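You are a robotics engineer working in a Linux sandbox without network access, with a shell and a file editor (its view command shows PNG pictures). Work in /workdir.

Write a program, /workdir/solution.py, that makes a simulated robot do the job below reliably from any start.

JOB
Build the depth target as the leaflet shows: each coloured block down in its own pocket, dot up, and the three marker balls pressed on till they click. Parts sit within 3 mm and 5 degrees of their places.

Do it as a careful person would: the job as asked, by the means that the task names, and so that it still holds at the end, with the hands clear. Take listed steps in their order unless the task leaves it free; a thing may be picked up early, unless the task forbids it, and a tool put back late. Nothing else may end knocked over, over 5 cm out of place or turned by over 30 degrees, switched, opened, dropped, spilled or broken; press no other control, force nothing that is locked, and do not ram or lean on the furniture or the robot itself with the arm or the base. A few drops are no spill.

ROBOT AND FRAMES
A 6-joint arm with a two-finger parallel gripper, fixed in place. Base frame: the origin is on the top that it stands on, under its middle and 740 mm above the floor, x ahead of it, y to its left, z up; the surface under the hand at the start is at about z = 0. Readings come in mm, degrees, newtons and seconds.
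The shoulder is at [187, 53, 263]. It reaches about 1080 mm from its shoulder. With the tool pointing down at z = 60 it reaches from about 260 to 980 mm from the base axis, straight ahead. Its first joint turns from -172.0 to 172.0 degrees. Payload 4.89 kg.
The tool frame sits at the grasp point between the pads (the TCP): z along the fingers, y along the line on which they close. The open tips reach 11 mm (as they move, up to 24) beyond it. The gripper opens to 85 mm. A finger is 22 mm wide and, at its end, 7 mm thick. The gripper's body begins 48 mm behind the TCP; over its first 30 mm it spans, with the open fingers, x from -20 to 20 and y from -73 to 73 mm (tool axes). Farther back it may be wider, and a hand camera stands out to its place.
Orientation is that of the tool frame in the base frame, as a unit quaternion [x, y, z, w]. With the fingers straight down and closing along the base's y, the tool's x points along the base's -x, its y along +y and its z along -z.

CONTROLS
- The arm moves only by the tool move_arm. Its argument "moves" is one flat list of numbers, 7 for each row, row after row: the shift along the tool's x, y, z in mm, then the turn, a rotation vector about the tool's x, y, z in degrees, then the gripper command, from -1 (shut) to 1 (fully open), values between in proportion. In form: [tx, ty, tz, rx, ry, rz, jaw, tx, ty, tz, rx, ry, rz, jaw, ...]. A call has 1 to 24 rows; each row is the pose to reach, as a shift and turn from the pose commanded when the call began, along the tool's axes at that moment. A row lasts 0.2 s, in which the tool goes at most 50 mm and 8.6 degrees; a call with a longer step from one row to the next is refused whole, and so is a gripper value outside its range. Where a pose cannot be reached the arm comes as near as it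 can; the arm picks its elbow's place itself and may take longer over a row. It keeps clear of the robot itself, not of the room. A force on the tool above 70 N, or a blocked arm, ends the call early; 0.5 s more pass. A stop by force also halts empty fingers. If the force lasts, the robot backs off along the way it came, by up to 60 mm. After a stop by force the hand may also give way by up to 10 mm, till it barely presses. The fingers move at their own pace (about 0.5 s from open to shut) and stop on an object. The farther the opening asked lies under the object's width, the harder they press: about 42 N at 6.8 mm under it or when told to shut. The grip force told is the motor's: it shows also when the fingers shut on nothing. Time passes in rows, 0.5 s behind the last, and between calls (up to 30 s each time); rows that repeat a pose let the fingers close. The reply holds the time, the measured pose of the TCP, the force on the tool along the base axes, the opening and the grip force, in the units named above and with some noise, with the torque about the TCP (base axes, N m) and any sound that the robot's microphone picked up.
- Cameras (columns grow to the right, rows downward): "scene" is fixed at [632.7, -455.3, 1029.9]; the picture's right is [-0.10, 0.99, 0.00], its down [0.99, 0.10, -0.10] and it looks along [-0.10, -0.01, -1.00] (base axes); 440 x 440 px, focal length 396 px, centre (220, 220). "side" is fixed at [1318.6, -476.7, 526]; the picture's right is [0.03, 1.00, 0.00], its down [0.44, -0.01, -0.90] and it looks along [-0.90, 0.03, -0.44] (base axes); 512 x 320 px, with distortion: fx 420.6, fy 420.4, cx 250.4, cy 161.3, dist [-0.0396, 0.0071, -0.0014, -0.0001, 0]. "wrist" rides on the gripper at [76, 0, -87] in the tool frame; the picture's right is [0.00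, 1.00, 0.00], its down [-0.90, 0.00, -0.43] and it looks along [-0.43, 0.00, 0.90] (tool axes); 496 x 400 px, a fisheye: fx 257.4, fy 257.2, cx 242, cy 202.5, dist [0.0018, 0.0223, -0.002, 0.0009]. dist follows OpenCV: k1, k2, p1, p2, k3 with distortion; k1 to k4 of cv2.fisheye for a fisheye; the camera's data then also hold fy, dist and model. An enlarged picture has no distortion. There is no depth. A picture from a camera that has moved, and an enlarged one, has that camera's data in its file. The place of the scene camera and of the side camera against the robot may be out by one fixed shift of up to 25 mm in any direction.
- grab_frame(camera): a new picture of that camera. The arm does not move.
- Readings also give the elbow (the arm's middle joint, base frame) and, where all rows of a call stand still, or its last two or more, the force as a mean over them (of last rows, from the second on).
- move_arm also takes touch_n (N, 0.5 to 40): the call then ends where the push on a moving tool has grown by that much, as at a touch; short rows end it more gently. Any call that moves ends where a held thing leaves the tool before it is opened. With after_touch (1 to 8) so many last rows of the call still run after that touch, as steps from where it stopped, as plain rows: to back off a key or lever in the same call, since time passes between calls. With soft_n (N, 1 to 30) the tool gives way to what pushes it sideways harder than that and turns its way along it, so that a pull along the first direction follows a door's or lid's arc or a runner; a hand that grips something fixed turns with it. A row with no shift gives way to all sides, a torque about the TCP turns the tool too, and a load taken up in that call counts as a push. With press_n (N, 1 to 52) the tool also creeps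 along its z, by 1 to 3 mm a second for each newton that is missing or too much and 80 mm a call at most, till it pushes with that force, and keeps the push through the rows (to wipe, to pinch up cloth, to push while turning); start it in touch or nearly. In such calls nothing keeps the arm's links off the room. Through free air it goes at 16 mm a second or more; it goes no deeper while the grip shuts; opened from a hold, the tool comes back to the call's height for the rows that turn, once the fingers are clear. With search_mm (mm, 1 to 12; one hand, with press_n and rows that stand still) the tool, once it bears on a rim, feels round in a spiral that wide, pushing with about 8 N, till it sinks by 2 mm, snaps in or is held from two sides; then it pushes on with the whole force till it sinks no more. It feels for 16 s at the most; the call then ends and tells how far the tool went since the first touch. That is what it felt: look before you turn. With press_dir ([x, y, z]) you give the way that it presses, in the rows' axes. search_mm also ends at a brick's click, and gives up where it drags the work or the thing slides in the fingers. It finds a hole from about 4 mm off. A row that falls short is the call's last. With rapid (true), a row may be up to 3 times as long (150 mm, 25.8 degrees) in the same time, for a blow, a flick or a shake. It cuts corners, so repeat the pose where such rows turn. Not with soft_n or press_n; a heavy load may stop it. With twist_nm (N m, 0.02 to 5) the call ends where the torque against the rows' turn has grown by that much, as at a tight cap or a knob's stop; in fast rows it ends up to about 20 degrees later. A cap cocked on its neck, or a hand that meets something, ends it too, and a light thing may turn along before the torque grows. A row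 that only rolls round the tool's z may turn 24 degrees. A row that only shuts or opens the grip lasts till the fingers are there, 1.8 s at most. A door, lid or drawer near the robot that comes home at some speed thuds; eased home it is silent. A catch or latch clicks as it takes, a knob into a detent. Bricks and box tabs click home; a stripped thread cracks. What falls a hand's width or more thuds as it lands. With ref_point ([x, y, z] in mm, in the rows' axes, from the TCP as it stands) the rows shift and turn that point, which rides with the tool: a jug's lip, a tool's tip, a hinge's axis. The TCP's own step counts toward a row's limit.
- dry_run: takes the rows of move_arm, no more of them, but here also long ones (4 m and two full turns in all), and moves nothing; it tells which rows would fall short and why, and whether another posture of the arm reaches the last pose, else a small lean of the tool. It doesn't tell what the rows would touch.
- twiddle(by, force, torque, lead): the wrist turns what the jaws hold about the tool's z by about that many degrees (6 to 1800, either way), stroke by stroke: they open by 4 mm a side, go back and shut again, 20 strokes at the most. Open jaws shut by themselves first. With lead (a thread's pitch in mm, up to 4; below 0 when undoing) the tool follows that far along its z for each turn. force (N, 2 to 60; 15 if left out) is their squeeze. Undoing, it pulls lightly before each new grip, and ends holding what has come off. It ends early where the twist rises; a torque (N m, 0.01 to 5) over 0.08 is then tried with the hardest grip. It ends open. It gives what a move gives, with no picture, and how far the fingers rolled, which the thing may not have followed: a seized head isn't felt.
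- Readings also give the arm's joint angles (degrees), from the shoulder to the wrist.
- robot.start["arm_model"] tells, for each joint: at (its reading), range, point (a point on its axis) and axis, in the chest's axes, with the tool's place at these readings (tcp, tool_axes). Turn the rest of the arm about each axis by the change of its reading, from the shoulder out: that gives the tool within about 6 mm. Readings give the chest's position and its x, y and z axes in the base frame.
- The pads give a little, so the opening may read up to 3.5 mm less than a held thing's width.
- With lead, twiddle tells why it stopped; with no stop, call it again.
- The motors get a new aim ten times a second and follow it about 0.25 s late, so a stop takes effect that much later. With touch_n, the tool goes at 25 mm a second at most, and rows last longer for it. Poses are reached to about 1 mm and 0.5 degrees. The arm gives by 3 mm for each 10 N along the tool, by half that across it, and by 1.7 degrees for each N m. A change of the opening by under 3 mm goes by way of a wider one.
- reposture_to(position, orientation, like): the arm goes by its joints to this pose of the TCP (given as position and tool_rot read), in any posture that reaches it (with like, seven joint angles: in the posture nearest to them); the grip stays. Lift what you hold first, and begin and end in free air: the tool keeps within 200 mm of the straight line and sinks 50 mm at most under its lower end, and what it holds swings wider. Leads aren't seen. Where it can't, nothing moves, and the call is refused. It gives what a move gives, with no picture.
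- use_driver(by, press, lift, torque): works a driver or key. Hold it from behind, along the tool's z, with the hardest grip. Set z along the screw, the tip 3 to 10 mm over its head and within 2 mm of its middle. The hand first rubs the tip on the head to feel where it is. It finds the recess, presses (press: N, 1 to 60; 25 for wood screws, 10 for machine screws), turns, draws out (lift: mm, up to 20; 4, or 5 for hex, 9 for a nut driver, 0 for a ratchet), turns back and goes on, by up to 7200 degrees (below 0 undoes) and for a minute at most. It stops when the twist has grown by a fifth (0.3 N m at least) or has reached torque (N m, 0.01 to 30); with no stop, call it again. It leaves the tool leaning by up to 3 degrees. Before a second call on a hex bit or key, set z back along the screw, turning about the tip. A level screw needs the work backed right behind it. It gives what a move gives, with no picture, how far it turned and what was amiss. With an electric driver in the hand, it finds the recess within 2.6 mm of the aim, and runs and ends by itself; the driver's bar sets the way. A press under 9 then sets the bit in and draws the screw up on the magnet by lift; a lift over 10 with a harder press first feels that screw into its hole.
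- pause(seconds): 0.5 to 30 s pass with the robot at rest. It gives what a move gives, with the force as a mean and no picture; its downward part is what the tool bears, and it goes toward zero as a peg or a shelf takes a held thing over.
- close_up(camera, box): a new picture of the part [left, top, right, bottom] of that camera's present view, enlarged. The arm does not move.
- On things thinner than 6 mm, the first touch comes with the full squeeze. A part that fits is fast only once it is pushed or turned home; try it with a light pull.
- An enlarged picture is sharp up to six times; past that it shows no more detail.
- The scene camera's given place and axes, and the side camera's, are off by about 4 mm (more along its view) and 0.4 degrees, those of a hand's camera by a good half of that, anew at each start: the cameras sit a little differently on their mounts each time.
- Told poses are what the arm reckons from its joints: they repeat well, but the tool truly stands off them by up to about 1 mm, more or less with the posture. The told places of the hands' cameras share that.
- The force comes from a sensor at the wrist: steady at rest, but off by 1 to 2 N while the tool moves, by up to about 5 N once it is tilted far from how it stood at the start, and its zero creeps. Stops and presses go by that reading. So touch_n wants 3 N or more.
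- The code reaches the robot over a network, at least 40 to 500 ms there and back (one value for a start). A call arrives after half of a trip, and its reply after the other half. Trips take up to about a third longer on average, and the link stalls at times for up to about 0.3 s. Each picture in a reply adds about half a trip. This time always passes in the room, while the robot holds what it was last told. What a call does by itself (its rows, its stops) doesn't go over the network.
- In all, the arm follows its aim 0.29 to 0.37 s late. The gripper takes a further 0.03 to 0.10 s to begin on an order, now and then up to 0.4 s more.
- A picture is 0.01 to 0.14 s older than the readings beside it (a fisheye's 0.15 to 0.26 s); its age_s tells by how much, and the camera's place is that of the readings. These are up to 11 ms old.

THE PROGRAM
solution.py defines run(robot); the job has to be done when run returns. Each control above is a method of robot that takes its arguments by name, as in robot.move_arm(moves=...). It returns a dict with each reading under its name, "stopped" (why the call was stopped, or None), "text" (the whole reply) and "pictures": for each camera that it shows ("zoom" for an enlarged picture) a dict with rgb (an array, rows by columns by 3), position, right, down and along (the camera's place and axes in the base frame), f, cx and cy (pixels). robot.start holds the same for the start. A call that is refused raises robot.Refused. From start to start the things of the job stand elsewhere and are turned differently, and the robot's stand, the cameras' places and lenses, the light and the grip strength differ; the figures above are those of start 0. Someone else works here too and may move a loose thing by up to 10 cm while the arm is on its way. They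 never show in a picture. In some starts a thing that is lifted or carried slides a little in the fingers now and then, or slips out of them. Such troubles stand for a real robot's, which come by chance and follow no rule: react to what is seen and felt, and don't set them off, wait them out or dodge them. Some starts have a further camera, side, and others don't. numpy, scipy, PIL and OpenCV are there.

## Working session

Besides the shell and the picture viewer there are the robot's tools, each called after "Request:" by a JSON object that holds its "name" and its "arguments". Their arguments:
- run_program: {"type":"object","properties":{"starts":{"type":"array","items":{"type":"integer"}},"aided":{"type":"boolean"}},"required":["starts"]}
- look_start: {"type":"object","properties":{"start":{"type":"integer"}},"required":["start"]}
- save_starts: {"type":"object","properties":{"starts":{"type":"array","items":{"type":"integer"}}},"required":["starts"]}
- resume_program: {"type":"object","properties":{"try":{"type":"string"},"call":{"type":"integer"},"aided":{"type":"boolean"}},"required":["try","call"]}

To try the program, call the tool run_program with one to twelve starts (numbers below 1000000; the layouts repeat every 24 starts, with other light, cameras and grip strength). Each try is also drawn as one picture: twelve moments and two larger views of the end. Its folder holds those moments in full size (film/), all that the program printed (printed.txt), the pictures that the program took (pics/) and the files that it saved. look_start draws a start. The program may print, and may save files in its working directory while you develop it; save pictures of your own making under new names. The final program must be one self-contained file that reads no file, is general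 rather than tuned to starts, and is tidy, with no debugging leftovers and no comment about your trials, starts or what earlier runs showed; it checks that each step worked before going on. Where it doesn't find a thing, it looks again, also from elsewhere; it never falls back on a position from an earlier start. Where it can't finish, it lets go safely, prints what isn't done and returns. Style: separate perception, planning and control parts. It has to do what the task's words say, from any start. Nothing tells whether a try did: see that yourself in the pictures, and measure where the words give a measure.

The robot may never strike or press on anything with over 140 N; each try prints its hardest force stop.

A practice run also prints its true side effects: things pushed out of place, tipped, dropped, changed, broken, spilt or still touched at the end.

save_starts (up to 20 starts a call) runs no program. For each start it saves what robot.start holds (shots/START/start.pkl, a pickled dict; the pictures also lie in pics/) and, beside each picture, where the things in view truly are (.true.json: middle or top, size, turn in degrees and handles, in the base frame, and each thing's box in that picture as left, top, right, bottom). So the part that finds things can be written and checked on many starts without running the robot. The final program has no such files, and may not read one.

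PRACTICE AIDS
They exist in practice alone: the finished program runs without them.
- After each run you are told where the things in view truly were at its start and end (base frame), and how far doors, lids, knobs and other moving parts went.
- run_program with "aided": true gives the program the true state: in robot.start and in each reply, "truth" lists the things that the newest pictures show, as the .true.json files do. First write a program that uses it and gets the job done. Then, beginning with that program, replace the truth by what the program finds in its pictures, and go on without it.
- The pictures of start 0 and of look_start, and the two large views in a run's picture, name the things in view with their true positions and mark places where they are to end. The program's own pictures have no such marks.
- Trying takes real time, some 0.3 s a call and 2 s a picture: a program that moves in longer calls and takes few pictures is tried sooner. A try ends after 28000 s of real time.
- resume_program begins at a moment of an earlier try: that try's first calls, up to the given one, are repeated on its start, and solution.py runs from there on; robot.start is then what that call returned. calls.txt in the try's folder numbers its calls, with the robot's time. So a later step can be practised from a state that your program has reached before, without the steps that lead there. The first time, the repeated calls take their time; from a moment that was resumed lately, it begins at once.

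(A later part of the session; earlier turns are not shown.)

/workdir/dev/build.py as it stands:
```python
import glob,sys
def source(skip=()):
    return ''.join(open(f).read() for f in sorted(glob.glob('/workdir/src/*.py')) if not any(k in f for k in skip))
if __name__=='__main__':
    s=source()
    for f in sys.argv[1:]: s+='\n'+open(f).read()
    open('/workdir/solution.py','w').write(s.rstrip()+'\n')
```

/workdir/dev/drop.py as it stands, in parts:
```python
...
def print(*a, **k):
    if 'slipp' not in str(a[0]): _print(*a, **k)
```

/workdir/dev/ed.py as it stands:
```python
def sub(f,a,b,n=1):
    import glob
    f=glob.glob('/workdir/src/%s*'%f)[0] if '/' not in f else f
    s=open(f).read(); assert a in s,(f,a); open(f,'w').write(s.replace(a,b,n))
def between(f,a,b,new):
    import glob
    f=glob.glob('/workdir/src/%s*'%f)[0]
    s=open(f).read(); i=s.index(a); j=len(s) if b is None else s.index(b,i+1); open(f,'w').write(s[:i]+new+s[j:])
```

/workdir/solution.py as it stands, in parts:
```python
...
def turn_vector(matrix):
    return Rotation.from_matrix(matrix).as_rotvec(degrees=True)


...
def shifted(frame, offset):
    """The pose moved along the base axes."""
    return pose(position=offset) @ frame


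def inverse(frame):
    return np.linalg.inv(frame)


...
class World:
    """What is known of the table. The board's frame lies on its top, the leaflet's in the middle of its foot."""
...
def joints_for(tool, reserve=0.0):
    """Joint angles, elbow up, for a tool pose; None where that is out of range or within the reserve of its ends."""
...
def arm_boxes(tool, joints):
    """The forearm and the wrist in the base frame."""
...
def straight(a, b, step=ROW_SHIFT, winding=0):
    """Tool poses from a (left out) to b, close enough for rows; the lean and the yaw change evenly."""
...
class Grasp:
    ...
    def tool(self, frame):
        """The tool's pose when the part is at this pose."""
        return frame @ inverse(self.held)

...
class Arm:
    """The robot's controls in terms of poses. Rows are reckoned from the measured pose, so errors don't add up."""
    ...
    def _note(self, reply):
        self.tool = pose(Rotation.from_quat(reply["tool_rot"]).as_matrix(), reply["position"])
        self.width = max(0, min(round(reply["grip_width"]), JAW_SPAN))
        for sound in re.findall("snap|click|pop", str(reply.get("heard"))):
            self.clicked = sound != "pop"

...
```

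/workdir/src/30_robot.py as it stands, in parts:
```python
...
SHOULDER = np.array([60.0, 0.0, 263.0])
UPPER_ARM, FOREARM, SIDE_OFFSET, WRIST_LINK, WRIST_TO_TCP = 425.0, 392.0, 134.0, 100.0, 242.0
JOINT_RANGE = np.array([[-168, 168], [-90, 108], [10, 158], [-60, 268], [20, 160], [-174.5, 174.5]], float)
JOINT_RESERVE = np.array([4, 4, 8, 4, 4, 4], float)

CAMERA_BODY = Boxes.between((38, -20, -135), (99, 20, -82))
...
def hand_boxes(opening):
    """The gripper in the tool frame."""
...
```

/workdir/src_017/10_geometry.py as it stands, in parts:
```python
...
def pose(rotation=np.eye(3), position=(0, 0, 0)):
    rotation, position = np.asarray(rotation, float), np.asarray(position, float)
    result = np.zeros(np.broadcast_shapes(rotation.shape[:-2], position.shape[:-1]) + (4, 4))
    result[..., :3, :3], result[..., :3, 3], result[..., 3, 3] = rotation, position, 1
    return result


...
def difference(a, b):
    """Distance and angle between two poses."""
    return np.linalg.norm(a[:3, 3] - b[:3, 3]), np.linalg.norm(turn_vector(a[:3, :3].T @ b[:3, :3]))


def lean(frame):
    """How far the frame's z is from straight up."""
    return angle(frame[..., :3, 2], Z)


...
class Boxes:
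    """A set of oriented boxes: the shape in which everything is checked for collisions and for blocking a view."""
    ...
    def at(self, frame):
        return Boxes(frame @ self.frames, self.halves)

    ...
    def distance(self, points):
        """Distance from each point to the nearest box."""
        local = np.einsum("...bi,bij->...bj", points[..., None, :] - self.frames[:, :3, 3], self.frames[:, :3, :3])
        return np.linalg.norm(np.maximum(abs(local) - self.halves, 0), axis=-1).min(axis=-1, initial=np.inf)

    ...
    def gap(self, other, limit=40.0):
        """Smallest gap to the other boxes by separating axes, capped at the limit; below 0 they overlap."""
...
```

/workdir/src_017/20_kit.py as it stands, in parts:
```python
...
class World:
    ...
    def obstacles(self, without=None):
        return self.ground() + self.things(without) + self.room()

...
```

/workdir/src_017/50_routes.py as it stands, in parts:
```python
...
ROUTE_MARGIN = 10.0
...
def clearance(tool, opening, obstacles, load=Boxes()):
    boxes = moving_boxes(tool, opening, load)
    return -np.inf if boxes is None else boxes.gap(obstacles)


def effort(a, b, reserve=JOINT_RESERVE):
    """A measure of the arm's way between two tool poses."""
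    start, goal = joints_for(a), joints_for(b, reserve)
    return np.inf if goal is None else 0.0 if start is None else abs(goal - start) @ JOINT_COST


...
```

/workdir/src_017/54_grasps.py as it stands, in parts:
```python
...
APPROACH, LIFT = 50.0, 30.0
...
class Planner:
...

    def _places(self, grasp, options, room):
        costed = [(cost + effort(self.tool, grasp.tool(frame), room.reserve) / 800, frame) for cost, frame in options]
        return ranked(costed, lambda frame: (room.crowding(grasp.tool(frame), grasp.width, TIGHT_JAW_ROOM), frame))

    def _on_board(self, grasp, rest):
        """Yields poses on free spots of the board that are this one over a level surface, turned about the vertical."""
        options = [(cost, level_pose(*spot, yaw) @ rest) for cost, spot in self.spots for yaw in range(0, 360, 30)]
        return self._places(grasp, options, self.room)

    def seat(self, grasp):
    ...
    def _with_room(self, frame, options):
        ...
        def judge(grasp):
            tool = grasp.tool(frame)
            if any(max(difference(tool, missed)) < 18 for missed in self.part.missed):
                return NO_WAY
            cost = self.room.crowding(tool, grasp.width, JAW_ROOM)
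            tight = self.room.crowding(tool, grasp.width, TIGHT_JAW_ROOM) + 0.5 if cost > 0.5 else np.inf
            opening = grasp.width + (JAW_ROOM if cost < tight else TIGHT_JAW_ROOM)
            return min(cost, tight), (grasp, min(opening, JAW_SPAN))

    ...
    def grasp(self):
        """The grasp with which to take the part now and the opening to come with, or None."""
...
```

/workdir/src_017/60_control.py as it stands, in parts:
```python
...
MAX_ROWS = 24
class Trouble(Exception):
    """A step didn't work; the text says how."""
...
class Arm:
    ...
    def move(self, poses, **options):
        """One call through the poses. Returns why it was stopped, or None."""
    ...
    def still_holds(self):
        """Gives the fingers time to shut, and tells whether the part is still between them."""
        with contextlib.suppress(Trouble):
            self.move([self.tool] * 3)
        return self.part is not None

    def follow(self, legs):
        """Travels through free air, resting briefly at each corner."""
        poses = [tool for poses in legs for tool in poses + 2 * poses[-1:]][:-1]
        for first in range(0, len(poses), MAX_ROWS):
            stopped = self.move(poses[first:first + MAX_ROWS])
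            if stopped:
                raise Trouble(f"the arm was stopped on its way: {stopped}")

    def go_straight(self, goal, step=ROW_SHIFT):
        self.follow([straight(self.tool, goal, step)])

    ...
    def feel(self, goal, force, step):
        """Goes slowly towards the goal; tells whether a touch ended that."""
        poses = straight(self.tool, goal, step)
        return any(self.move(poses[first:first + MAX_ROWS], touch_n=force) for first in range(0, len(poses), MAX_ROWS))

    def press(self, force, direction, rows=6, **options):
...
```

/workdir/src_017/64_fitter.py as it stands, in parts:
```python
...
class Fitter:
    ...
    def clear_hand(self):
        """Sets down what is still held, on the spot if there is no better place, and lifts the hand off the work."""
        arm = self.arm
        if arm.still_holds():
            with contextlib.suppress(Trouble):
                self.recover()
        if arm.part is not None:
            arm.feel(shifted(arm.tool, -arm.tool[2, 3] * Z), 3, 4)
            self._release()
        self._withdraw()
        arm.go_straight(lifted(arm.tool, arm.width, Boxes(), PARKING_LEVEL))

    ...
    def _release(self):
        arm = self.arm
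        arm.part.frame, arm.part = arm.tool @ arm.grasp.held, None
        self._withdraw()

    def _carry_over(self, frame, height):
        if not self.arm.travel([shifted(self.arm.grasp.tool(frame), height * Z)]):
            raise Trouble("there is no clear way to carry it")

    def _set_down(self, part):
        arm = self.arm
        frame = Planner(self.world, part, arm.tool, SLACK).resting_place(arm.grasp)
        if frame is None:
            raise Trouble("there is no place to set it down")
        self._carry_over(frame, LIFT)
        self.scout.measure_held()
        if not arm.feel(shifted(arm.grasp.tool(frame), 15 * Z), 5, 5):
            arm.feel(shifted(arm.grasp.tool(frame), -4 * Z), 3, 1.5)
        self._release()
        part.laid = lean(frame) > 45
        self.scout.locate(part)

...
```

View /workdir/m.png

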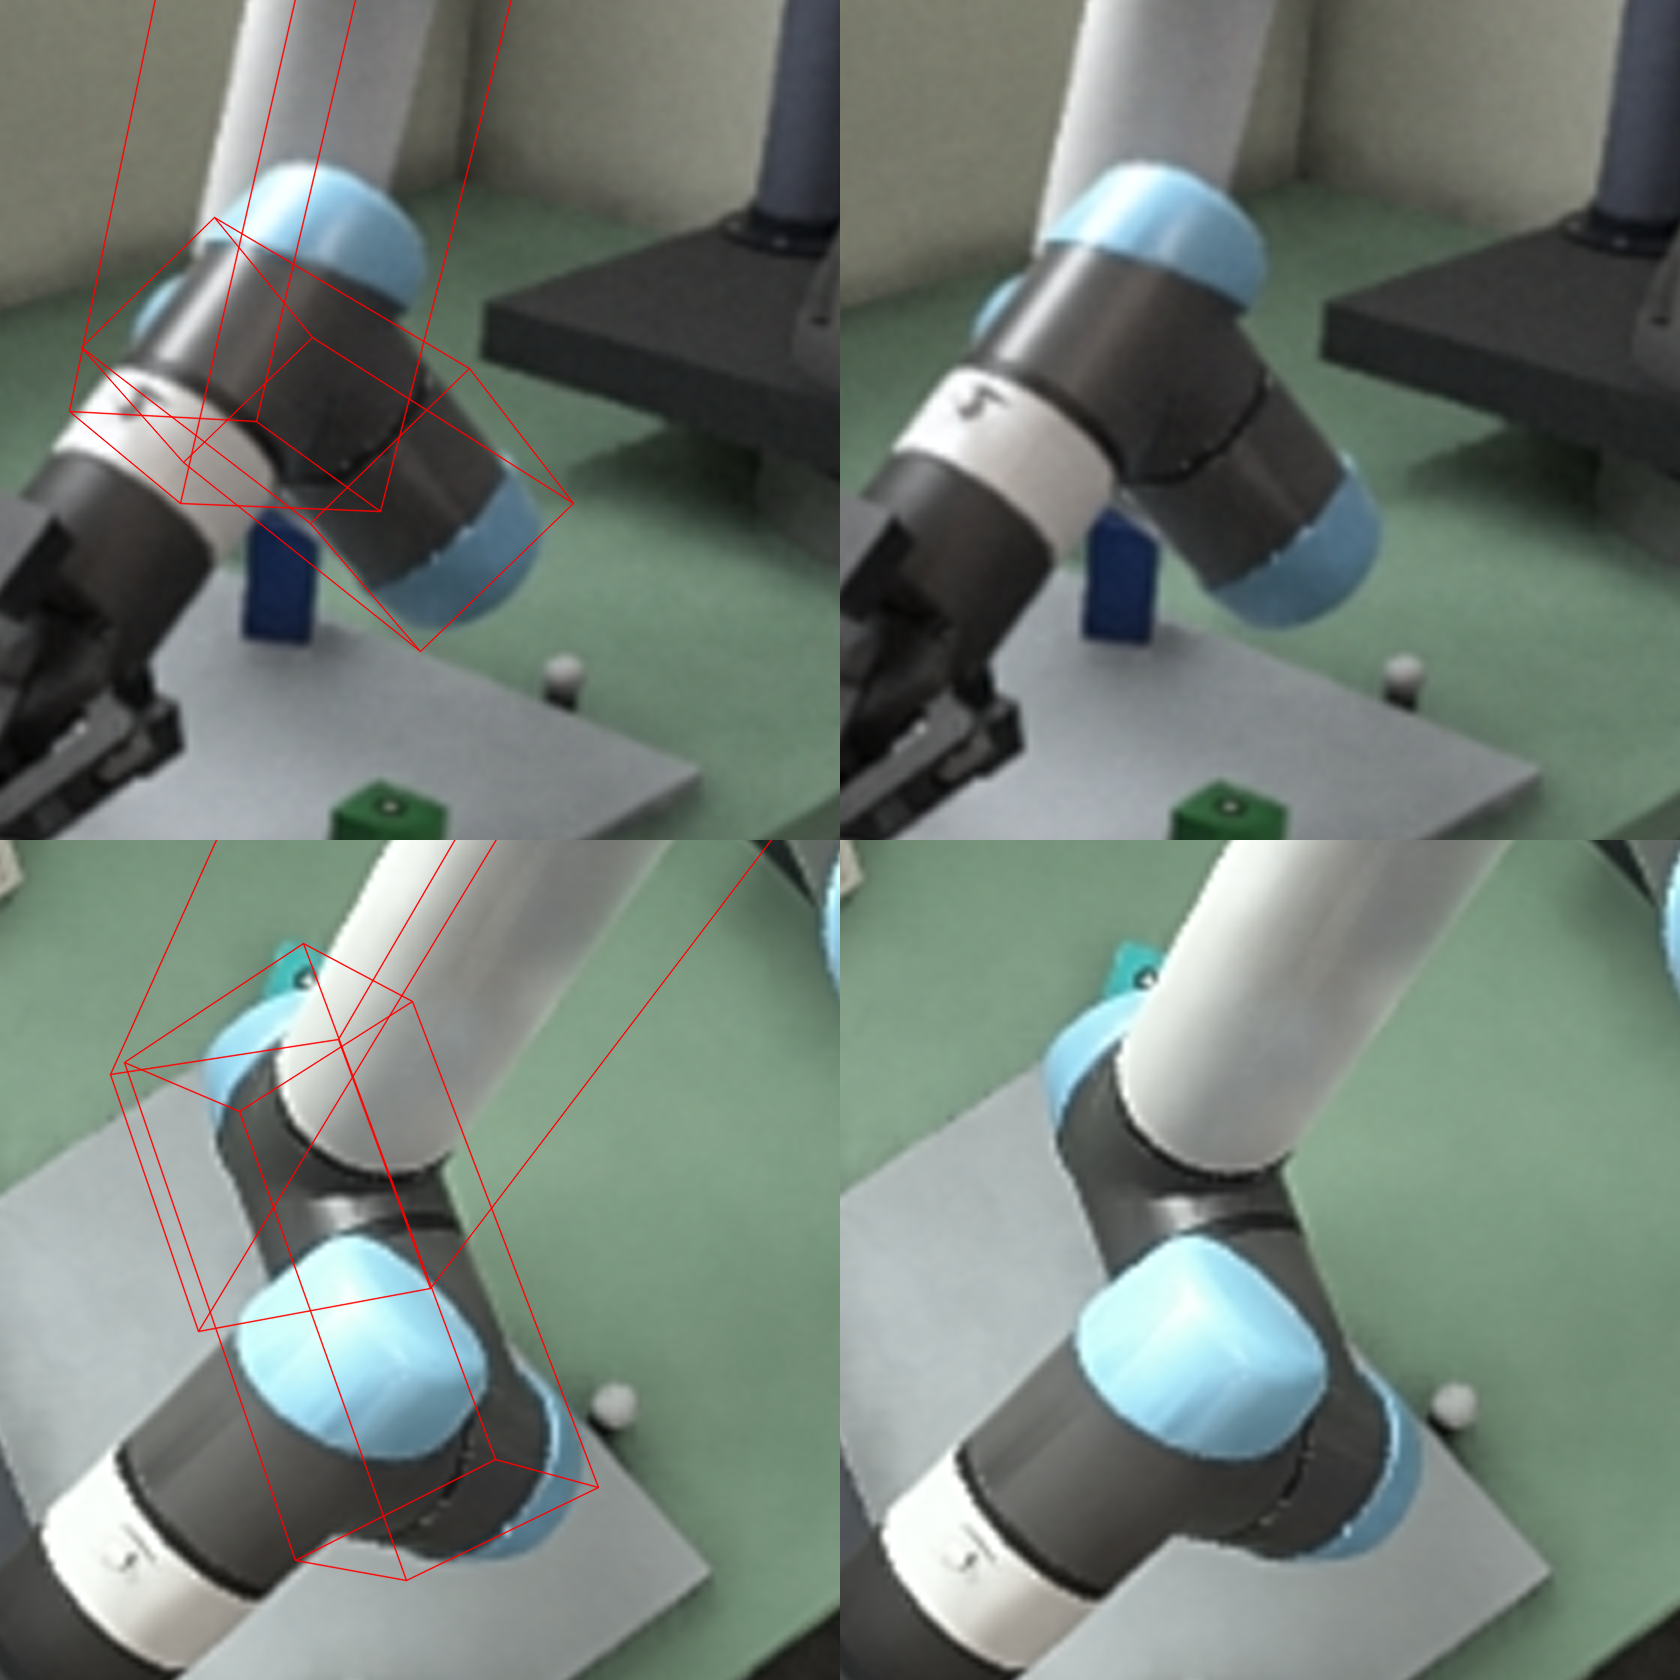

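```bash
cd /workdir; sed -n 194,200p runs/021_start69/calls.txt | cut -c1-150; cat > dev/probe.py <<'E'

def run(robot):
    world = World(); arm = Arm(robot, world); arm.opening = 0
    home = arm.tool.copy()
    def go(goal):
        poses = straight(arm.tool, goal, 10) + [goal]
        relative = inverse(arm.tool) @ np.array(poses)
        rows = np.column_stack([relative[:, :3, 3], turn_vector(relative[:, :3, :3]), -np.ones(len(poses))])
        r = robot.move_arm(moves=rows.ravel().tolist()); arm._note(r); return r
    for dx, dy in ((0, 0), (-20, 0), (-35, 0), (20, 0), (0, 30), (-35, 25), (-35, -25)):
        go(shifted(home, (arm.tool[0, 3] - home[0, 3], arm.tool[1, 3] - home[1, 3], 40)))
        go(shifted(home, (dx, dy, 40)))
        for dz in [30, 24, 20, 16] + list(np.arange(14, -15, -1.0)):
            r = go(shifted(home, (dx, dy, dz)))
            extra = {a: b for a, b in r.items() if 'leant' in a}
            if extra or r['stopped'] or abs(r['contact_force'][2]) > 5: break
        j = joints_for(arm.tool); B = arm_boxes(arm.tool, j)
        first = B.frames[1, :3, 3] - 63.5 * B.frames[1, :3, 2]
        print(dx, dy, dz, r['position'], 'first', first.round(0), r['contact_force'], r['stopped'], extra)
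    go(shifted(arm.tool, 40 * Z))
E
python dev/build.py dev/probe.py; tail -3 solution.py
```

```text
194 417.4 s move_arm
195 417.6 s close_up
196 419.4 s move_arm
197 423.2 s move_arm
198 424.5 s move_arm
199 426.3 s move_arm
200 430.0 s move_arm
        first = B.frames[1, :3, 3] - 63.5 * B.frames[1, :3, 2]
        print(dx, dy, dz, r['position'], 'first', first.round(0), r['contact_force'], r['stopped'], extra)
    go(shifted(arm.tool, 40 * Z))
```

Request:
{"name": "resume_program", "arguments": {"try": "021_start69", "call": 196}}

```text
start 69: the program ran to its end; ended at 677 s after 218 calls; force stops 0; side effects: target white is still touched; picture: runs/023_start69/film.png
truly, at the start (base frame, mm): target plate middle [687.0, -210.0, 45.0], turned 164.0 degrees; white block middle [1037.0, -287.0, 16.0], turned 52.0 degrees; red block middle [311.0, -136.0, 27.0], turned 101.0 degrees; blue block middle [396.0, -142.0, 40.0], turned -145.0 degrees; yellow block middle [919.0, -294.0, 24.0], turned -63.0 degrees; green block middle [541.0, 35.0, 28.0], turned 5.0 degrees; purple block middle [660.0, 30.0, 22.0], turned 87.0 degrees; orange block middle [831.0, -10.0, 31.0], turned -130.0 degrees; teal block middle [330.0, -249.0, 15.0], turned 122.0 degrees; marker ball middle [1015.0, -100.0, 14.0], turned -73.0 degrees; marker ball middle [349.0, -16.0, 14.0], turned -39.0 degrees; marker ball middle [500.0, -297.0, 14.0], turned 106.0 degrees; target kit board middle [670.0, -95.0, 5.0], turned 180.0 degrees
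truly, at the end (base frame, mm): target plate middle [687.0, -210.0, 45.0], turned 164.0 degrees; white block middle [705.0, -67.0, 91.0], turned 90.0 degrees; red block middle [708.0, -247.0, 45.0], turned 74.0 degrees; blue block middle [396.0, -142.0, 40.0], turned -146.0 degrees; yellow block middle [919.0, -294.0, 24.0], turned -63.0 degrees; green block middle [541.0, 35.0, 28.0], turned 5.0 degrees; purple block middle [660.0, 30.0, 22.0], turned 87.0 degrees; orange block middle [831.0, -10.0, 31.0], turned -130.0 degrees; teal block middle [330.0, -249.0, 15.0], turned 122.0 degrees; marker ball middle [1015.0, -100.0, 14.0], turned -73.0 degrees; marker ball middle [349.0, -16.0, 14.0], turned -39.0 degrees; marker ball middle [500.0, -297.0, 14.0], turned 106.0 degrees; target kit board middle [670.0, -95.0, 5.0], turned -180.0 degrees; leaflet middle [602.0, -469.0, 133.0], turned -179.0 degrees
0 0 -11.0 [728.1, -42.9, 58.2] first [ 433. -138.  135.] [-0.4, -0.3, -2.1] None {'the forearm leant on something, up to 13 N': ''}
-20 0 -7.0 [708.1, -43.1, 61.9] first [ 411. -136.  139.] [-0.8, -0.1, -2.0] None {'the forearm leant on something, up to 16 N': ''}
-35 0 -8.0 [693.3, -43.2, 61.1] first [ 395. -134.  139.] [-0.8, -0.3, -2.3] None {'the forearm leant on something, up to 18 N': ''}
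20 0 -14.0 [747.9, -43.0, 54.0] first [ 455. -139.  131.] [-0.4, -0.1, -2.1] None {}
0 30 -14.0 [728.6, -13.3, 53.4] first [ 440. -114.  130.] [-0.5, -0.3, -2.4] None {}
-35 25 -8.0 [693.3, -18.1, 61.3] first [ 401. -115.  138.] [-0.6, -0.3, -2.2] None {'the forearm leant on something, up to 18 N': ''}
-35 -25 -8.0 [693.3, -68.1, 60.7] first [ 390. -152.  138.] [-0.3, -0.8, -2.2] None {'the forearm leant on something, up to 9 N': ''}
```

```bash
cd /workdir; grep -n "arm_boxes\|moving_boxes\|clearance(" src/*.py dev/t_mc.py dev/t_cases.py | cut -c1-170; grep -n "def obstacles" -B32 -A6 src/*.py | cut -d- -f3- | cut -c1-130; cat dev/ed.py
```

```text
src/30_robot.py:68:def arm_boxes(tool, joints):
src/50_routes.py:17:def moving_boxes(tool, opening, load=Boxes()):
src/50_routes.py:22:    return (hand_boxes(opening) + CAMERA_BODY + load).at(tool) + arm_boxes(tool, joints)
src/50_routes.py:25:def clearance(tool, opening, obstacles, load=Boxes()):
src/50_routes.py:26:    boxes = moving_boxes(tool, opening, load)
src/50_routes.py:72:    ends = [gap for gap in (clearance(tool, opening, obstacles, load) for tool in (start, goal)) if gap > -np.inf]
src/50_routes.py:82:            if all(clearance(tool, opening, obstacles, load) > margin for poses in legs for tool in poses):
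src/50_routes.py:100:        if cost < np.inf and clearance(tool, JAW_SPAN, obstacles) > 2 * ROUTE_MARGIN:
src/54_grasps.py:104:            bulk = CAMERA_BODY.at(tool) + arm_boxes(tool, joints)
        return distance < 4.5 and (part.is_ball or turned < 5)

    def ground(self):
        boxes = Boxes.between((-2000, -2000, -200), (2000, 2000, 0))
        if self.board is not None:
            boxes += Boxes.between((*-BOARD_HALF - 1, -BOARD_THICKNESS), (*BOARD_HALF + 1, 0)).at(self.board)
        if self.plate is not None:
            boxes += PLATE.slab.at(self.plate)
        return boxes

    def things(self, without=None, without_post=None):
        """The posts and the parts."""
        posts = sum((post for post in PLATE.posts if post is not without_post), Boxes())
        boxes = Boxes() if self.plate is None else posts.at(self.plate)
        for part in self.parts:
            if part is not without and part.frame is not None:
                boxes += part.shape.boxes.at(part.frame)
        return boxes

    def panel(self):
        if self.leaflet is None:
            return Boxes()
        return Boxes.bar(4 * Y, LEAFLET_TOP + 4 * Y, X, LEAFLET_HALF_WIDTH + 3, 6).at(self.leaflet)

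    def room(self):
        """The robot's stand, the leaflet and the wall behind it."""
        if self.leaflet is None:
            return STAND
        base = Boxes.between((-LEAFLET_HALF_WIDTH, 0, 0), (LEAFLET_HALF_WIDTH, LEAFLET_DEPTH, 6))
        wall = Boxes.between((-2000, LEAFLET_DEPTH, 0), (2000, LEAFLET_DEPTH + 500, 2000))
        return STAND + self.panel() + (base + wall).at(self.leaflet)

src/20_kit.py:255:    def obstacles(self, without=None):
        return self.ground() + self.things(without) + self.room()

    def level_at(self, point):
        """Height of the table, the board or the plate under a point."""
        for frame, half in ((self.plate, PLATE_HALF), (self.board, BOARD_HALF)):
            if np.all(abs(carry(inverse(frame), point)[:2]) < half):
def sub(f,a,b,n=1):
    import glob
    f=glob.glob('/workdir/src/%s*'%f)[0] if '/' not in f else f
    s=open(f).read(); assert a in s,(f,a); open(f,'w').write(s.replace(a,b,n))
def between(f,a,b,new):
    import glob
    f=glob.glob('/workdir/src/%s*'%f)[0]
    s=open(f).read(); i=s.index(a); j=len(s) if b is None else s.index(b,i+1); open(f,'w').write(s[:i]+new+s[j:])
```

```bash
cd /workdir; cat dev/t_mc.py; cat src/62_scout.py; nproc
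```

```text
import sys; seed=int(sys.argv[1]); N=int(sys.argv[2]); __name__='x'
exec(open('dev/t_cases.py').read())
rng=np.random.default_rng(seed); Ws=[]
for d in sorted(glob.glob('runs/01[12]_start*')):
    P=pics(d[5:]); Ws.append((d[14:],P.raw(min(45,len(P)-1)))); Ws[-1][1].pop('pic')
bad=0; n=0; T=[]; kinds=collections.Counter(); keep=[]
while n<N:
    s,e=Ws[rng.integers(len(Ws))]; W=World(e['plate'],e['board'],e['leaflet'],e['table']); i=rng.integers(11)
    for k,(p,(f,ft)) in enumerate(zip(W.parts,e['parts'])):
        p.frame,p.fitted=(W.plate@p.seat,True) if k<i else (None if ft else f,False)
    p=W.parts[i]; u=rng.random()
    rest=resting_poses(p.shape,True)[0] if u<0.2 else pose(turn(X*180),p.shape.foot*Z) if u<0.35 and not p.is_ball else (r:=resting_poses(p.shape,False))[rng.integers(len(r))]
    onplate=rng.random()<0.45
    for _ in range(300):
        xy=carry(W.plate,(*rng.uniform(-1,1,2)*(PLATE_HALF-8),0)) if onplate else carry(W.board,(*rng.uniform(-1,1,2)*(BOARD_HALF+(110,110)),0))
        f=level_pose(*xy[:2],W.level_at(xy),rng.uniform(0,360))@rest; pts=carry(f,p.shape.corners)
        if inside(W.table,xy[None],15)[0] and (W.things(p)+W.room()+W.ground().grown(-0.5)).grown(0.1).distance(np.vstack([pts,(pts+np.roll(pts,1,0))/2,(pts+np.roll(pts,5,0))/2,f[:3,3]])).min()>0 and (p.is_ball or p.shape.boxes.at(f).gap(W.things(p)+W.room())>-1): break
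    else: continue
    p.frame=f; n+=1; t0=time.time(); state=(W.plate,W.board,W.leaflet,W.table,[(q.frame,q.fitted) for q in W.parts],i)
    ok,o=chain(W,p); T.append(time.time()-t0); kinds['removal' if '{' in o else 'rough' if 'h0.0' in o else 'plain',ok]+=1
    if not ok: keep.append(state); print(s,p.name[:14],'plate' if onplate else 'table','lean %.0f'%lean(f),'r %.0f'%np.linalg.norm((f[:3,3]-SHOULDER)[:2]),'leaf',carry(inverse(W.leaflet),f[:3,3])[:2].round(),o[-100:],flush=True)
print(dict(kinds),'max %.0fs'%max(T)); pickle.dump(keep,open('dev/bad%d.pkl'%seed,'wb'))


# ======================================================================================================================
# Control: looking
# ======================================================================================================================

LOOKOUT_LEVEL, LOOKOUT_REACH = 400.0, 400.0
SURVEY_STATIONS, SURVEY_LINES = ((300, 300), (100, 200), (-100, -200), (-300, -300)), (0, 110, -110)
PLATE_SEEN, PART_SEEN = 0.65, 0.66


class Scout:
    """Takes the cameras where they are needed and keeps the world up to date with what they show."""

    def __init__(self, robot, arm, world):
        self.robot, self.arm, self.world = robot, arm, world
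        self.mount, self.lens = Mount(), Lens(robot.start["pictures"]["wrist"])
        self.survey_lines = itertools.cycle(SURVEY_LINES)

    def _view(self, picture, with_load):
        hand = hand_boxes(self.arm.width) + (self.arm.load if with_load else Boxes())
        return View(picture, self.mount, hand.grown(2).at(self.arm.tool))

    def wide(self):
        return self._view(self.robot.grab_frame(camera="wrist")["pictures"]["wrist"], True)

    def zoom(self, target, radius, with_load=True):
        """An enlarged view of what lies within the radius of the target."""
        camera = self.arm.tool @ CAMERA_MOUNT
        sight = unit(target - camera[:3, 3])
        side = unit(np.cross(sight, camera[:3, 1]))
        pixels = self.lens.project(carry(inverse(camera), around(target, side, np.cross(sight, side), radius, 12)[0]))
        box = np.clip([pixels.min(axis=0), pixels.max(axis=0)], 0, self.lens.size).astype(int)
        if np.ptp(box, axis=0).min() < 20:
            return self.wide()
        return self._view(self.robot.close_up(camera="wrist", box=box.ravel().tolist())["pictures"]["zoom"], with_load)

    def blockers(self, part=None):
        """What may hide the part or the plate."""
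        return self.world.things(part).grown(2) + self.world.room() + PLATE.slab.grown(-1).at(self.world.plate)

    def _look_from(self, target, directions, distance, part=None, **options):
        return self.arm.travel(viewpoints(self.arm.tool, target, directions, distance, self.world, part, **options))

    def _lookout(self, azimuth):
        """Takes the hand high above the table and near the shoulder, where it hides little."""
        tool = self.arm.tool
        self.arm.go_straight(shifted(tool, max(0, LOOKOUT_LEVEL - tool[2, 3]) * Z))
        place = SHOULDER * (1, 1, 0) + turn(Z * azimuth) @ (LOOKOUT_REACH, 0, LOOKOUT_LEVEL)
        self.arm.go_straight(pose(tool[:3, :3], place))

    def take_bearings(self):
        """Finds the plate, the board and the leaflet roughly."""
        first = heading(self.arm.tool[:3, 3] - SHOULDER)
        for azimuth in (first, first + 30, first - 30):
            self._lookout(azimuth)
            views = [View(self.robot.grab_frame(camera="scene")["pictures"]["scene"], Mount())]
            plate = find_plate(views, views[0].eye)
            if plate.support > PLATE_SEEN:
                self.world.plate = shifted(plate.frame, (PLATE_LEVEL - plate.frame[2, 3]) * Z)
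                if self._map_table(views):
                    return
        raise Trouble("the plate and its board were not found")

    def _map_table(self, views):
        world = self.world
        world.grey = board_grey(world.plate, views)
        board = find_board(world.plate, views, world.grey)
        if board is None:
            return False
        leaflet = find_leaflet(board, views, world.grey)
        world.board, world.leaflet = board, world.leaflet if leaflet is None else leaflet
        world.table = find_table(board, views, world.grey)
        return True

    def survey(self):
        """Enlarged and wide views of the whole table from high above, each time from other places."""
        board, close, wide = self.world.board, [], []
        yaw, line = heading(board[:3, 0]), next(self.survey_lines)
        for station, aim in SURVEY_STATIONS:
            target = carry(board, (aim, line / 2, 10))
            above = carry(board, (station, line, 500))
            for back in range(0, 400, 25):
                sight = above - target + back * board[:3, 0] * np.sign((SHOULDER - above) @ board[:3, 0])
                if self._look_from(target, [unit(sight)], np.linalg.norm(sight), yaws=(yaw + 90, yaw - 90), sight=7):
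                    break
            close.append(self.zoom(target, 275))
            if abs(station) < 200:
                wide.append(self.wide())
        return close, wide

    def _plate_views(self, yaws, radius=150):
        middle = self.world.plate[:3, 3]
        return [self.zoom(middle, radius) for yaw in yaws
                if self._look_from(middle, [direction_at(yaw, 15)], 300, yaws=(yaw, yaw + 20, yaw - 20))]

    def explore(self):
        """Measures the camera's mount, the plate and the table, and finds all parts."""
        world = self.world
        close, wide = self.survey()
        for first in (0, 60):
            views = self._plate_views(range(first, 360, 120))
            plate = calibrate(self.mount, find_plate(views, world.plate[:3, 3]).frame, views, Boxes())
            if plate.support > PLATE_SEEN:
                break
        else:
            raise Trouble("the plate could not be measured")
        world.plate = plate.frame
        self._map_table(close + wide)
        self._find_parts(close)
        if any(part.frame is None for part in world.parts):
            self._find_parts(self.survey()[0])

    def _find_parts(self, views):
        """Looks for all parts whose place isn't known, the easiest first so that they don't get taken for others."""
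        missing = [part for part in self.world.parts if part.frame is None]
        for part in sorted(missing, key=lambda part: COLOURS[part.shape.colour][1] < 0.2):
            self._try_places(part, views)

    def _try_places(self, part, views, near=None, first=()):
        """Goes through the places where the part may be, the promising ones first; tells whether it was found."""
        blockers, doubtful = self.blockers(), []
        for place in [*first, *candidates(part.shape, views, self.world, blockers, near)[:10]]:
            fit = recognise(part.shape, place, views, self.world, blockers)
            if fit.support < 0.62:
                doubtful.append((fit.support - 0.04 * len(doubtful), place))
            elif self.inspect(part, fit.frame[:3, 3]):
                return True
        return any(self.inspect(part, place) for _, place in sorted(doubtful, key=lambda item: -item[0])[:4])

    def _look_anew(self, part, middle, views, preferred):
        """Goes to see the part from a side that none of the views has; tells whether there is one."""
        all_round = [direction_at(azimuth, 30) for azimuth in range(0, 360, 30)]
        for directions, apart in ((preferred, 15), (all_round, 40), (all_round, 15)):
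            fresh = [way for way in directions if all(angle(way, view.eye - middle) > apart for view in views)]
            if fresh and self._look_from(middle, fresh, 230, part):
                return True
        return False

    def inspect(self, part, middle):
        """Measures a part near a point from close by and from several sides; tells whether it is there."""
        views, blockers, at_ends, seen = [], self.blockers(part), [], False
        while len(views) < 4 and self._look_anew(part, middle, views, at_ends):
            views.append(self.zoom(middle, 66))
            fit = recognise(part.shape, middle, views, self.world, blockers)
            seen, at_ends = fit.support > PART_SEEN, []
            if seen:
                middle = fit.frame[:3, 3]
                if not part.is_ball and dot_vote(part.shape, fit.frame, views, blockers) == 0:
                    at_ends = [direction_at(heading(fit.frame[:3, 2]) + side, 45) for side in (0, 180, 25, 205)]
            if len(views) > 1 and (fit.support < 0.35 or (seen and not at_ends)):
                break
        if not seen or len(views) < 2:
            return False
        part.frame = fit.frame
        return True

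    def find(self, part):
        """Finds a part again: around where it was, at its seat if that is near, and at last anywhere on the table."""
        old, part.frame, part.fitted = part.frame, None, False
        if old is not None:
            middle, seat = old[:3, 3] * (1, 1, 0) + 25 * Z, (self.world.plate @ part.seat)[:3, 3]
            views = [self.zoom(middle, 170) for yaws in ((0, 60, 120), (180, 240, 300))
                     if self._look_from(middle, [direction_at(yaw, 12) for yaw in yaws], 350)]
            if self._try_places(part, views, middle, [seat] if np.linalg.norm((seat - middle)[:2]) < 40 else []):
                return
        if not self._try_places(part, self.survey()[0]):
            raise Trouble("it is nowhere to be seen")

    def locate(self, part):
        """Measures a part where it should be, or else finds it again."""
        if not self.inspect(part, part.frame[:3, 3]):
            self.find(part)

    def confirm(self, part):
        """Tells whether the part is still where it was seen, and corrects its pose by the view from here."""
        views, blockers = [self.zoom(part.frame[:3, 3], part.shape.foot + 32)], self.blockers(part)
        fit = fit_shape(part.shape, part.frame, views, blockers, (2, 1.5, 1, 1), (1, 1, 0.3, 1, 1, 2))
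        end_for_end = not part.is_ball and dot_vote(part.shape, fit.frame, views, blockers) < 0
        if fit.support < PART_SEEN or max(difference(fit.frame, part.frame)) > 4 or end_for_end:
            return False
        part.frame = fit.frame
        return True

    def measure_held(self):
        """Measures how the held part sits between the fingers, unless it is only roughly pinched."""
        arm = self.arm
        if not arm.grasp.hold:
            return
        frame = arm.tool @ arm.grasp.held
        views = [self.zoom(frame[:3, 3], arm.part.shape.foot + 28, with_load=False)]
        fit = fit_held(arm.part.shape, arm.tool, arm.grasp.held, views, self.blockers(arm.part))
        if fit.support > 0.45:
            arm.grasp = Grasp(inverse(arm.tool) @ fit.frame, arm.grasp.width, arm.grasp.hold)

    def check_plate(self):
        """Corrects the plate's pose by the view from here; tells whether it was still about where it had been."""
        world = self.world
        fit = refit_plate(world.plate, [self.zoom(world.plate[:3, 3], 150)], self.blockers(self.arm.part))
        if fit.support > PLATE_SEEN:
            world.move_plate(fit.frame)
        return fit.support > PLATE_SEEN

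    def find_plate_again(self):
        views = self._plate_views((0, 120, 240))
        fit = find_plate(views, self.world.plate[:3, 3])
        if fit.support < 0.5:
            raise Trouble("the plate is no longer to be seen")
        self.world.move_plate(fit.frame)
        self.world.move_plate(refit_plate(fit.frame, views, self.blockers(self.arm.part)).frame)

    def review(self):
        """Looks at the finished work from several sides, and notes which parts are no longer in their seats."""
        world = self.world
        views = self._plate_views((0, 120, 240), 175)
        plate = refit_plate(world.plate, views, self.blockers())
        if plate.support > PLATE_SEEN:
            world.move_plate(plate.frame)
        else:
            self.find_plate_again()
        for part in world.parts:
            blockers = self.blockers(part)
            fit = fit_shape(part.shape, part.frame, views, blockers, (3, 2, 1.5, 1), (3, 3, 3, 2, 2, 2))
            part.frame = fit.frame
            dot_up = part.is_ball or dot_vote(part.shape, fit.frame, views, blockers) > 0
            if not (fit.support > PART_SEEN and dot_up and world.is_seated(part)):
                part.fitted = False
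                self.locate(part)
                part.fitted = world.is_seated(part)
2
```

```bash
cd /workdir; cp -r src src_021; python - <<'E'
exec(open('dev/ed.py').read())
sub('30','WRIST_LINK, WRIST_TO_TCP = 425.0, 392.0, 134.0, 100.0, 242.0\n','WRIST_LINK, WRIST_TO_TCP = 425.0, 392.0, 134.0, 100.0, 242.0\nARM_RADIUS = 70.0\n')
between('30','def arm_boxes',None,'''def arm_gap(tool, joints, obstacles):
    """The gap from the obstacles to the forearm and the wrist, taken as a tube around the line through their joints."""
    base, shoulder, elbow, bend = np.radians(joints[:4])
    outward, sideways = np.array([np.cos(base), np.sin(base), 0]), np.array([-np.sin(base), np.cos(base), 0])
    pitch = shoulder + elbow - bend
    last = tool[:3, 3] - WRIST_TO_TCP * tool[:3, 2]
    middle = last - WRIST_LINK * (np.cos(pitch) * outward - np.sin(pitch) * Z)
    first = middle - 127 * sideways
    top = SHOULDER + 7 * sideways + UPPER_ARM * (np.sin(shoulder) * outward + np.cos(shoulder) * Z)
    line = np.vstack([np.linspace(top, first, 14), np.linspace(first, middle, 5), np.linspace(middle, last, 4)])
    return obstacles.distance(line).min() - ARM_RADIUS
''')
between('50','def moving_boxes','def effort','''def clearance(tool, opening, obstacles, load=Boxes()):
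    """The gap from the obstacles to the arm, the hand and its load (given in the tool frame) at a tool pose."""
    joints = joints_for(tool)
    if joints is None:
        return -np.inf
    return min((hand_boxes(opening) + CAMERA_BODY + load).at(tool).gap(obstacles), arm_gap(tool, joints, obstacles))


''')
sub('54','''            bulk = CAMERA_BODY.at(tool) + arm_boxes(tool, joints)
            spare = min(spare, bulk.gap(self.ground + self.things, 2 * ROUTE_MARGIN) - ROUTE_MARGIN)
''','''            both = self.ground + self.things
            bulk = min(CAMERA_BODY.at(tool).gap(both, 2 * ROUTE_MARGIN), arm_gap(tool, joints, both))
            spare = min(spare, bulk - ROUTE_MARGIN)
''')
sub('54','''    def _places(self, grasp, options, room):''','''    def _has_failed(self, tool):
        return any(max(difference(tool, missed)) < 18 for missed in self.part.missed)

    def _places(self, grasp, options, room):''')
sub('54','''        return self._places(grasp, options, self.room)
''','''        untried = [(cost, frame) for cost, frame in options if not self._has_failed(grasp.tool(frame))]
        return self._places(grasp, untried, self.room)
''')
sub('54','''            if any(max(difference(tool, missed)) < 18 for missed in self.part.missed):
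''','''            if self._has_failed(tool):
''')
sub('60','''        return any(self.move(poses[first:first + MAX_ROWS], touch_n=force) for first in range(0, len(poses), MAX_ROWS))
''','''        for first in range(0, len(poses), MAX_ROWS):
            if stopped := self.move(poses[first:first + MAX_ROWS], touch_n=force):
                if "arm was blocked" in stopped:
                    raise Trouble("the arm was blocked")
                return True
        return False
''')
sub('64','''            arm.feel(shifted(arm.tool, -arm.tool[2, 3] * Z), 3, 4)
            self._release()
''','''            with contextlib.suppress(Trouble):
                arm.feel(shifted(arm.tool, -arm.tool[2, 3] * Z), 3, 4)
            arm.part = None
''')
sub('64','''        self._carry_over(frame, LIFT)
''','''        part.missed.append(arm.grasp.tool(frame))
        self._carry_over(frame, LIFT)
''')
sub('64','''        part.laid = lean(frame) > 45
''','''        part.laid, part.missed = lean(frame) > 45, []
''')
E
grep -n "missed" src/20_kit.py; grep -n "class Part" -A12 src/20_kit.py; cat dev/t_cases.py; cat runs/0*/log.txt | grep -o "stopped in row [0-9]*: .\{0,40\}" | sed 's/row [0-9]*//' | cut -c1-50 | sort | uniq -c | sort -rn | head
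```

```text
189:    missed: list = field(default_factory=list)
180:class Part:
181-    """A block or a ball, where it was last seen, and the tool poses at which grasping it there has failed."""
182-    name: str
183-    shape: object
184-    seat: np.ndarray
185-    post: Boxes = None
186-    frame: np.ndarray = None
187-    laid: bool = False
188-    fitted: bool = False
189-    missed: list = field(default_factory=list)
190-
191-    @property
192-    def is_ball(self):
exec(open('dev/env.py').read())
def chain(W,p,verbose=True):
    tool=pose(tool_pointing(180),(500,-200,300)); o=''
    for k in range(7):
        t0=time.time(); q=p; c=choose_grasp(W,p,tool)
        if c is None:
            q=in_the_way(W,p,tool)
            if q is None: return False,o+' STUCK %.0fs'%(time.time()-t0)
            c=choose_grasp(W,q,tool); o+=' {%s}'%q.name[:6]; q.fitted=False
        g,op=c; tool=shifted(g.tool(q.frame),LIFT*Z); P=Planner(W,q,tool,SLACK); dest=P.seat(g)[1] if q is p else None; seat=dest is not None
        if not seat: dest=P.resting_place(g)
        if dest is None: return False,o+' NOPLACE'
        r=route(tool,shifted(g.tool(dest),LIFT*Z),W,g.width,q.shape.boxes.at(g.held),q)
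        r0=route(pose(tool_pointing(180),(500,-200,300)),backed(g.tool(q.frame),APPROACH),W,op)
        o+=' [w%.0f sl%.0f ln%.0f h%.1f>%s %.0fs%s]'%(g.width,g.slant,angle(tool[:3,2],-Z),g.hold,'seat' if seat else '%.0f'%lean(dest),time.time()-t0,('' if r else ' NOROUTE')+('' if r0 else ' NOWAYIN'))
        if not g.hold: dest=pose(dest[:3,:3] if 0 else np.eye(3),dest[:3,3]*(1,1,0)+10*Z)@max(resting_poses(q.shape,False)+resting_poses(q.shape,True),key=lambda r:r[2,:3]@dest[2,:3])
        q.frame=dest; tool=g.tool(dest); q.laid=lean(dest)>45
        if seat: return 'NO' not in o,o
    return False,o+' LOOP'
if __name__=='__main__':
  for pl,bo,le,ta,parts,i in pickle.load(open('dev/cases013.pkl','rb')):
    W=World(pl,bo,le,ta)
    for p,(f,ft) in zip(W.parts,parts): p.frame,p.fitted=f,ft
    print(W.parts[i].name,*chain(W,W.parts[i]),flush=True)
    867 stopped in : the force on the tool changed by as m
     78 stopped in : it sank and bears again, or is held f
     32 stopped in : the held thing left the tool; the com
      1 stopped in : the arm was blocked (forearm on somet
```

```bash
cd /workdir; python - <<'E'
exec(open('dev/ed.py').read())
sub('20','and the tool poses at which grasping it there has failed.','and the tool poses at which taking or leaving it has failed.')
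E
export OMP_NUM_THREADS=1 OPENBLAS_NUM_THREADS=1; (timeout 560 python dev/t_mc.py 31 150 > /tmp/mc31.txt 2>&1 &) ; timeout 200 python dev/t_cases.py | cut -c1-160; timeout 350 python dev/t_mc.py 32 100 | cut -c1-220; sleep 5; cut -c1-220 /tmp/mc31.txt
```

```text
teal block True  [w38 sl101 ln25 h0.0>87 2s] [w32 sl60 ln30 h0.6>0 1s] [w32 sl0 ln0 h0.7>seat 0s]
blue block True  [w32 sl130 ln50 h1.0>90 1s] [w32 sl50 ln40 h1.0>0 0s] [w32 sl0 ln0 h1.0>seat 0s]
ball for the short post True  [w19 sl0 ln11 h0.5>seat 7s]
ball for the tall post True  [w20 sl94 ln0 h0.0>94 7s] [w19 sl50 ln34 h0.2>0 1s] [w19 sl0 ln0 h1.0>seat 0s]
green block True  [w48 sl63 ln28 h0.0>90 5s] [w32 sl60 ln30 h0.7>0 0s] [w32 sl0 ln0 h0.9>seat 0s]
ball for the middle post True  [w25 sl73 ln10 h0.0>82 7s] [w19 sl50 ln34 h0.2>0 1s] [w19 sl0 ln0 h1.0>seat 0s]
22 white block table lean 90 r 747 leaf [-251.   57.]  [w32 sl130 ln40 h0.3>90 2s NOROUTE] [w32 sl50 ln40 h0.8>0 0s] [w32 sl0 ln0 h1.0>seat 0s]
{('plain', True): 97, ('plain', False): 1, ('rough', True): 2} max 9s
12 purple block table lean 90 r 865 leaf [-168.  -44.]  [w32 sl90 ln0 h0.9>90 3s] [w32 sl60 ln30 h0.5>0 1s NOWAYIN] [w32 sl0 ln0 h0.4>seat 0s]
15 white block table lean 90 r 1088 leaf [-419.  -20.]  STUCK 2s
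```

```bash
cd /workdir; sleep 60; cut -c1-220 /tmp/mc31.txt; python dev/build.py dev/trace.py
```

```text
12 purple block table lean 90 r 865 leaf [-168.  -44.]  [w32 sl90 ln0 h0.9>90 3s] [w32 sl60 ln30 h0.5>0 1s NOWAYIN] [w32 sl0 ln0 h0.4>seat 0s]
15 white block table lean 90 r 1088 leaf [-419.  -20.]  STUCK 2s
6 ball for the m table lean 84 r 1018 leaf [-280.   18.]  STUCK 4s
11 ball for the s table lean 84 r 1066 leaf [-348.  -97.]  STUCK 3s
{('plain', True): 134, ('rough', True): 12, ('plain', False): 4} max 15s
```

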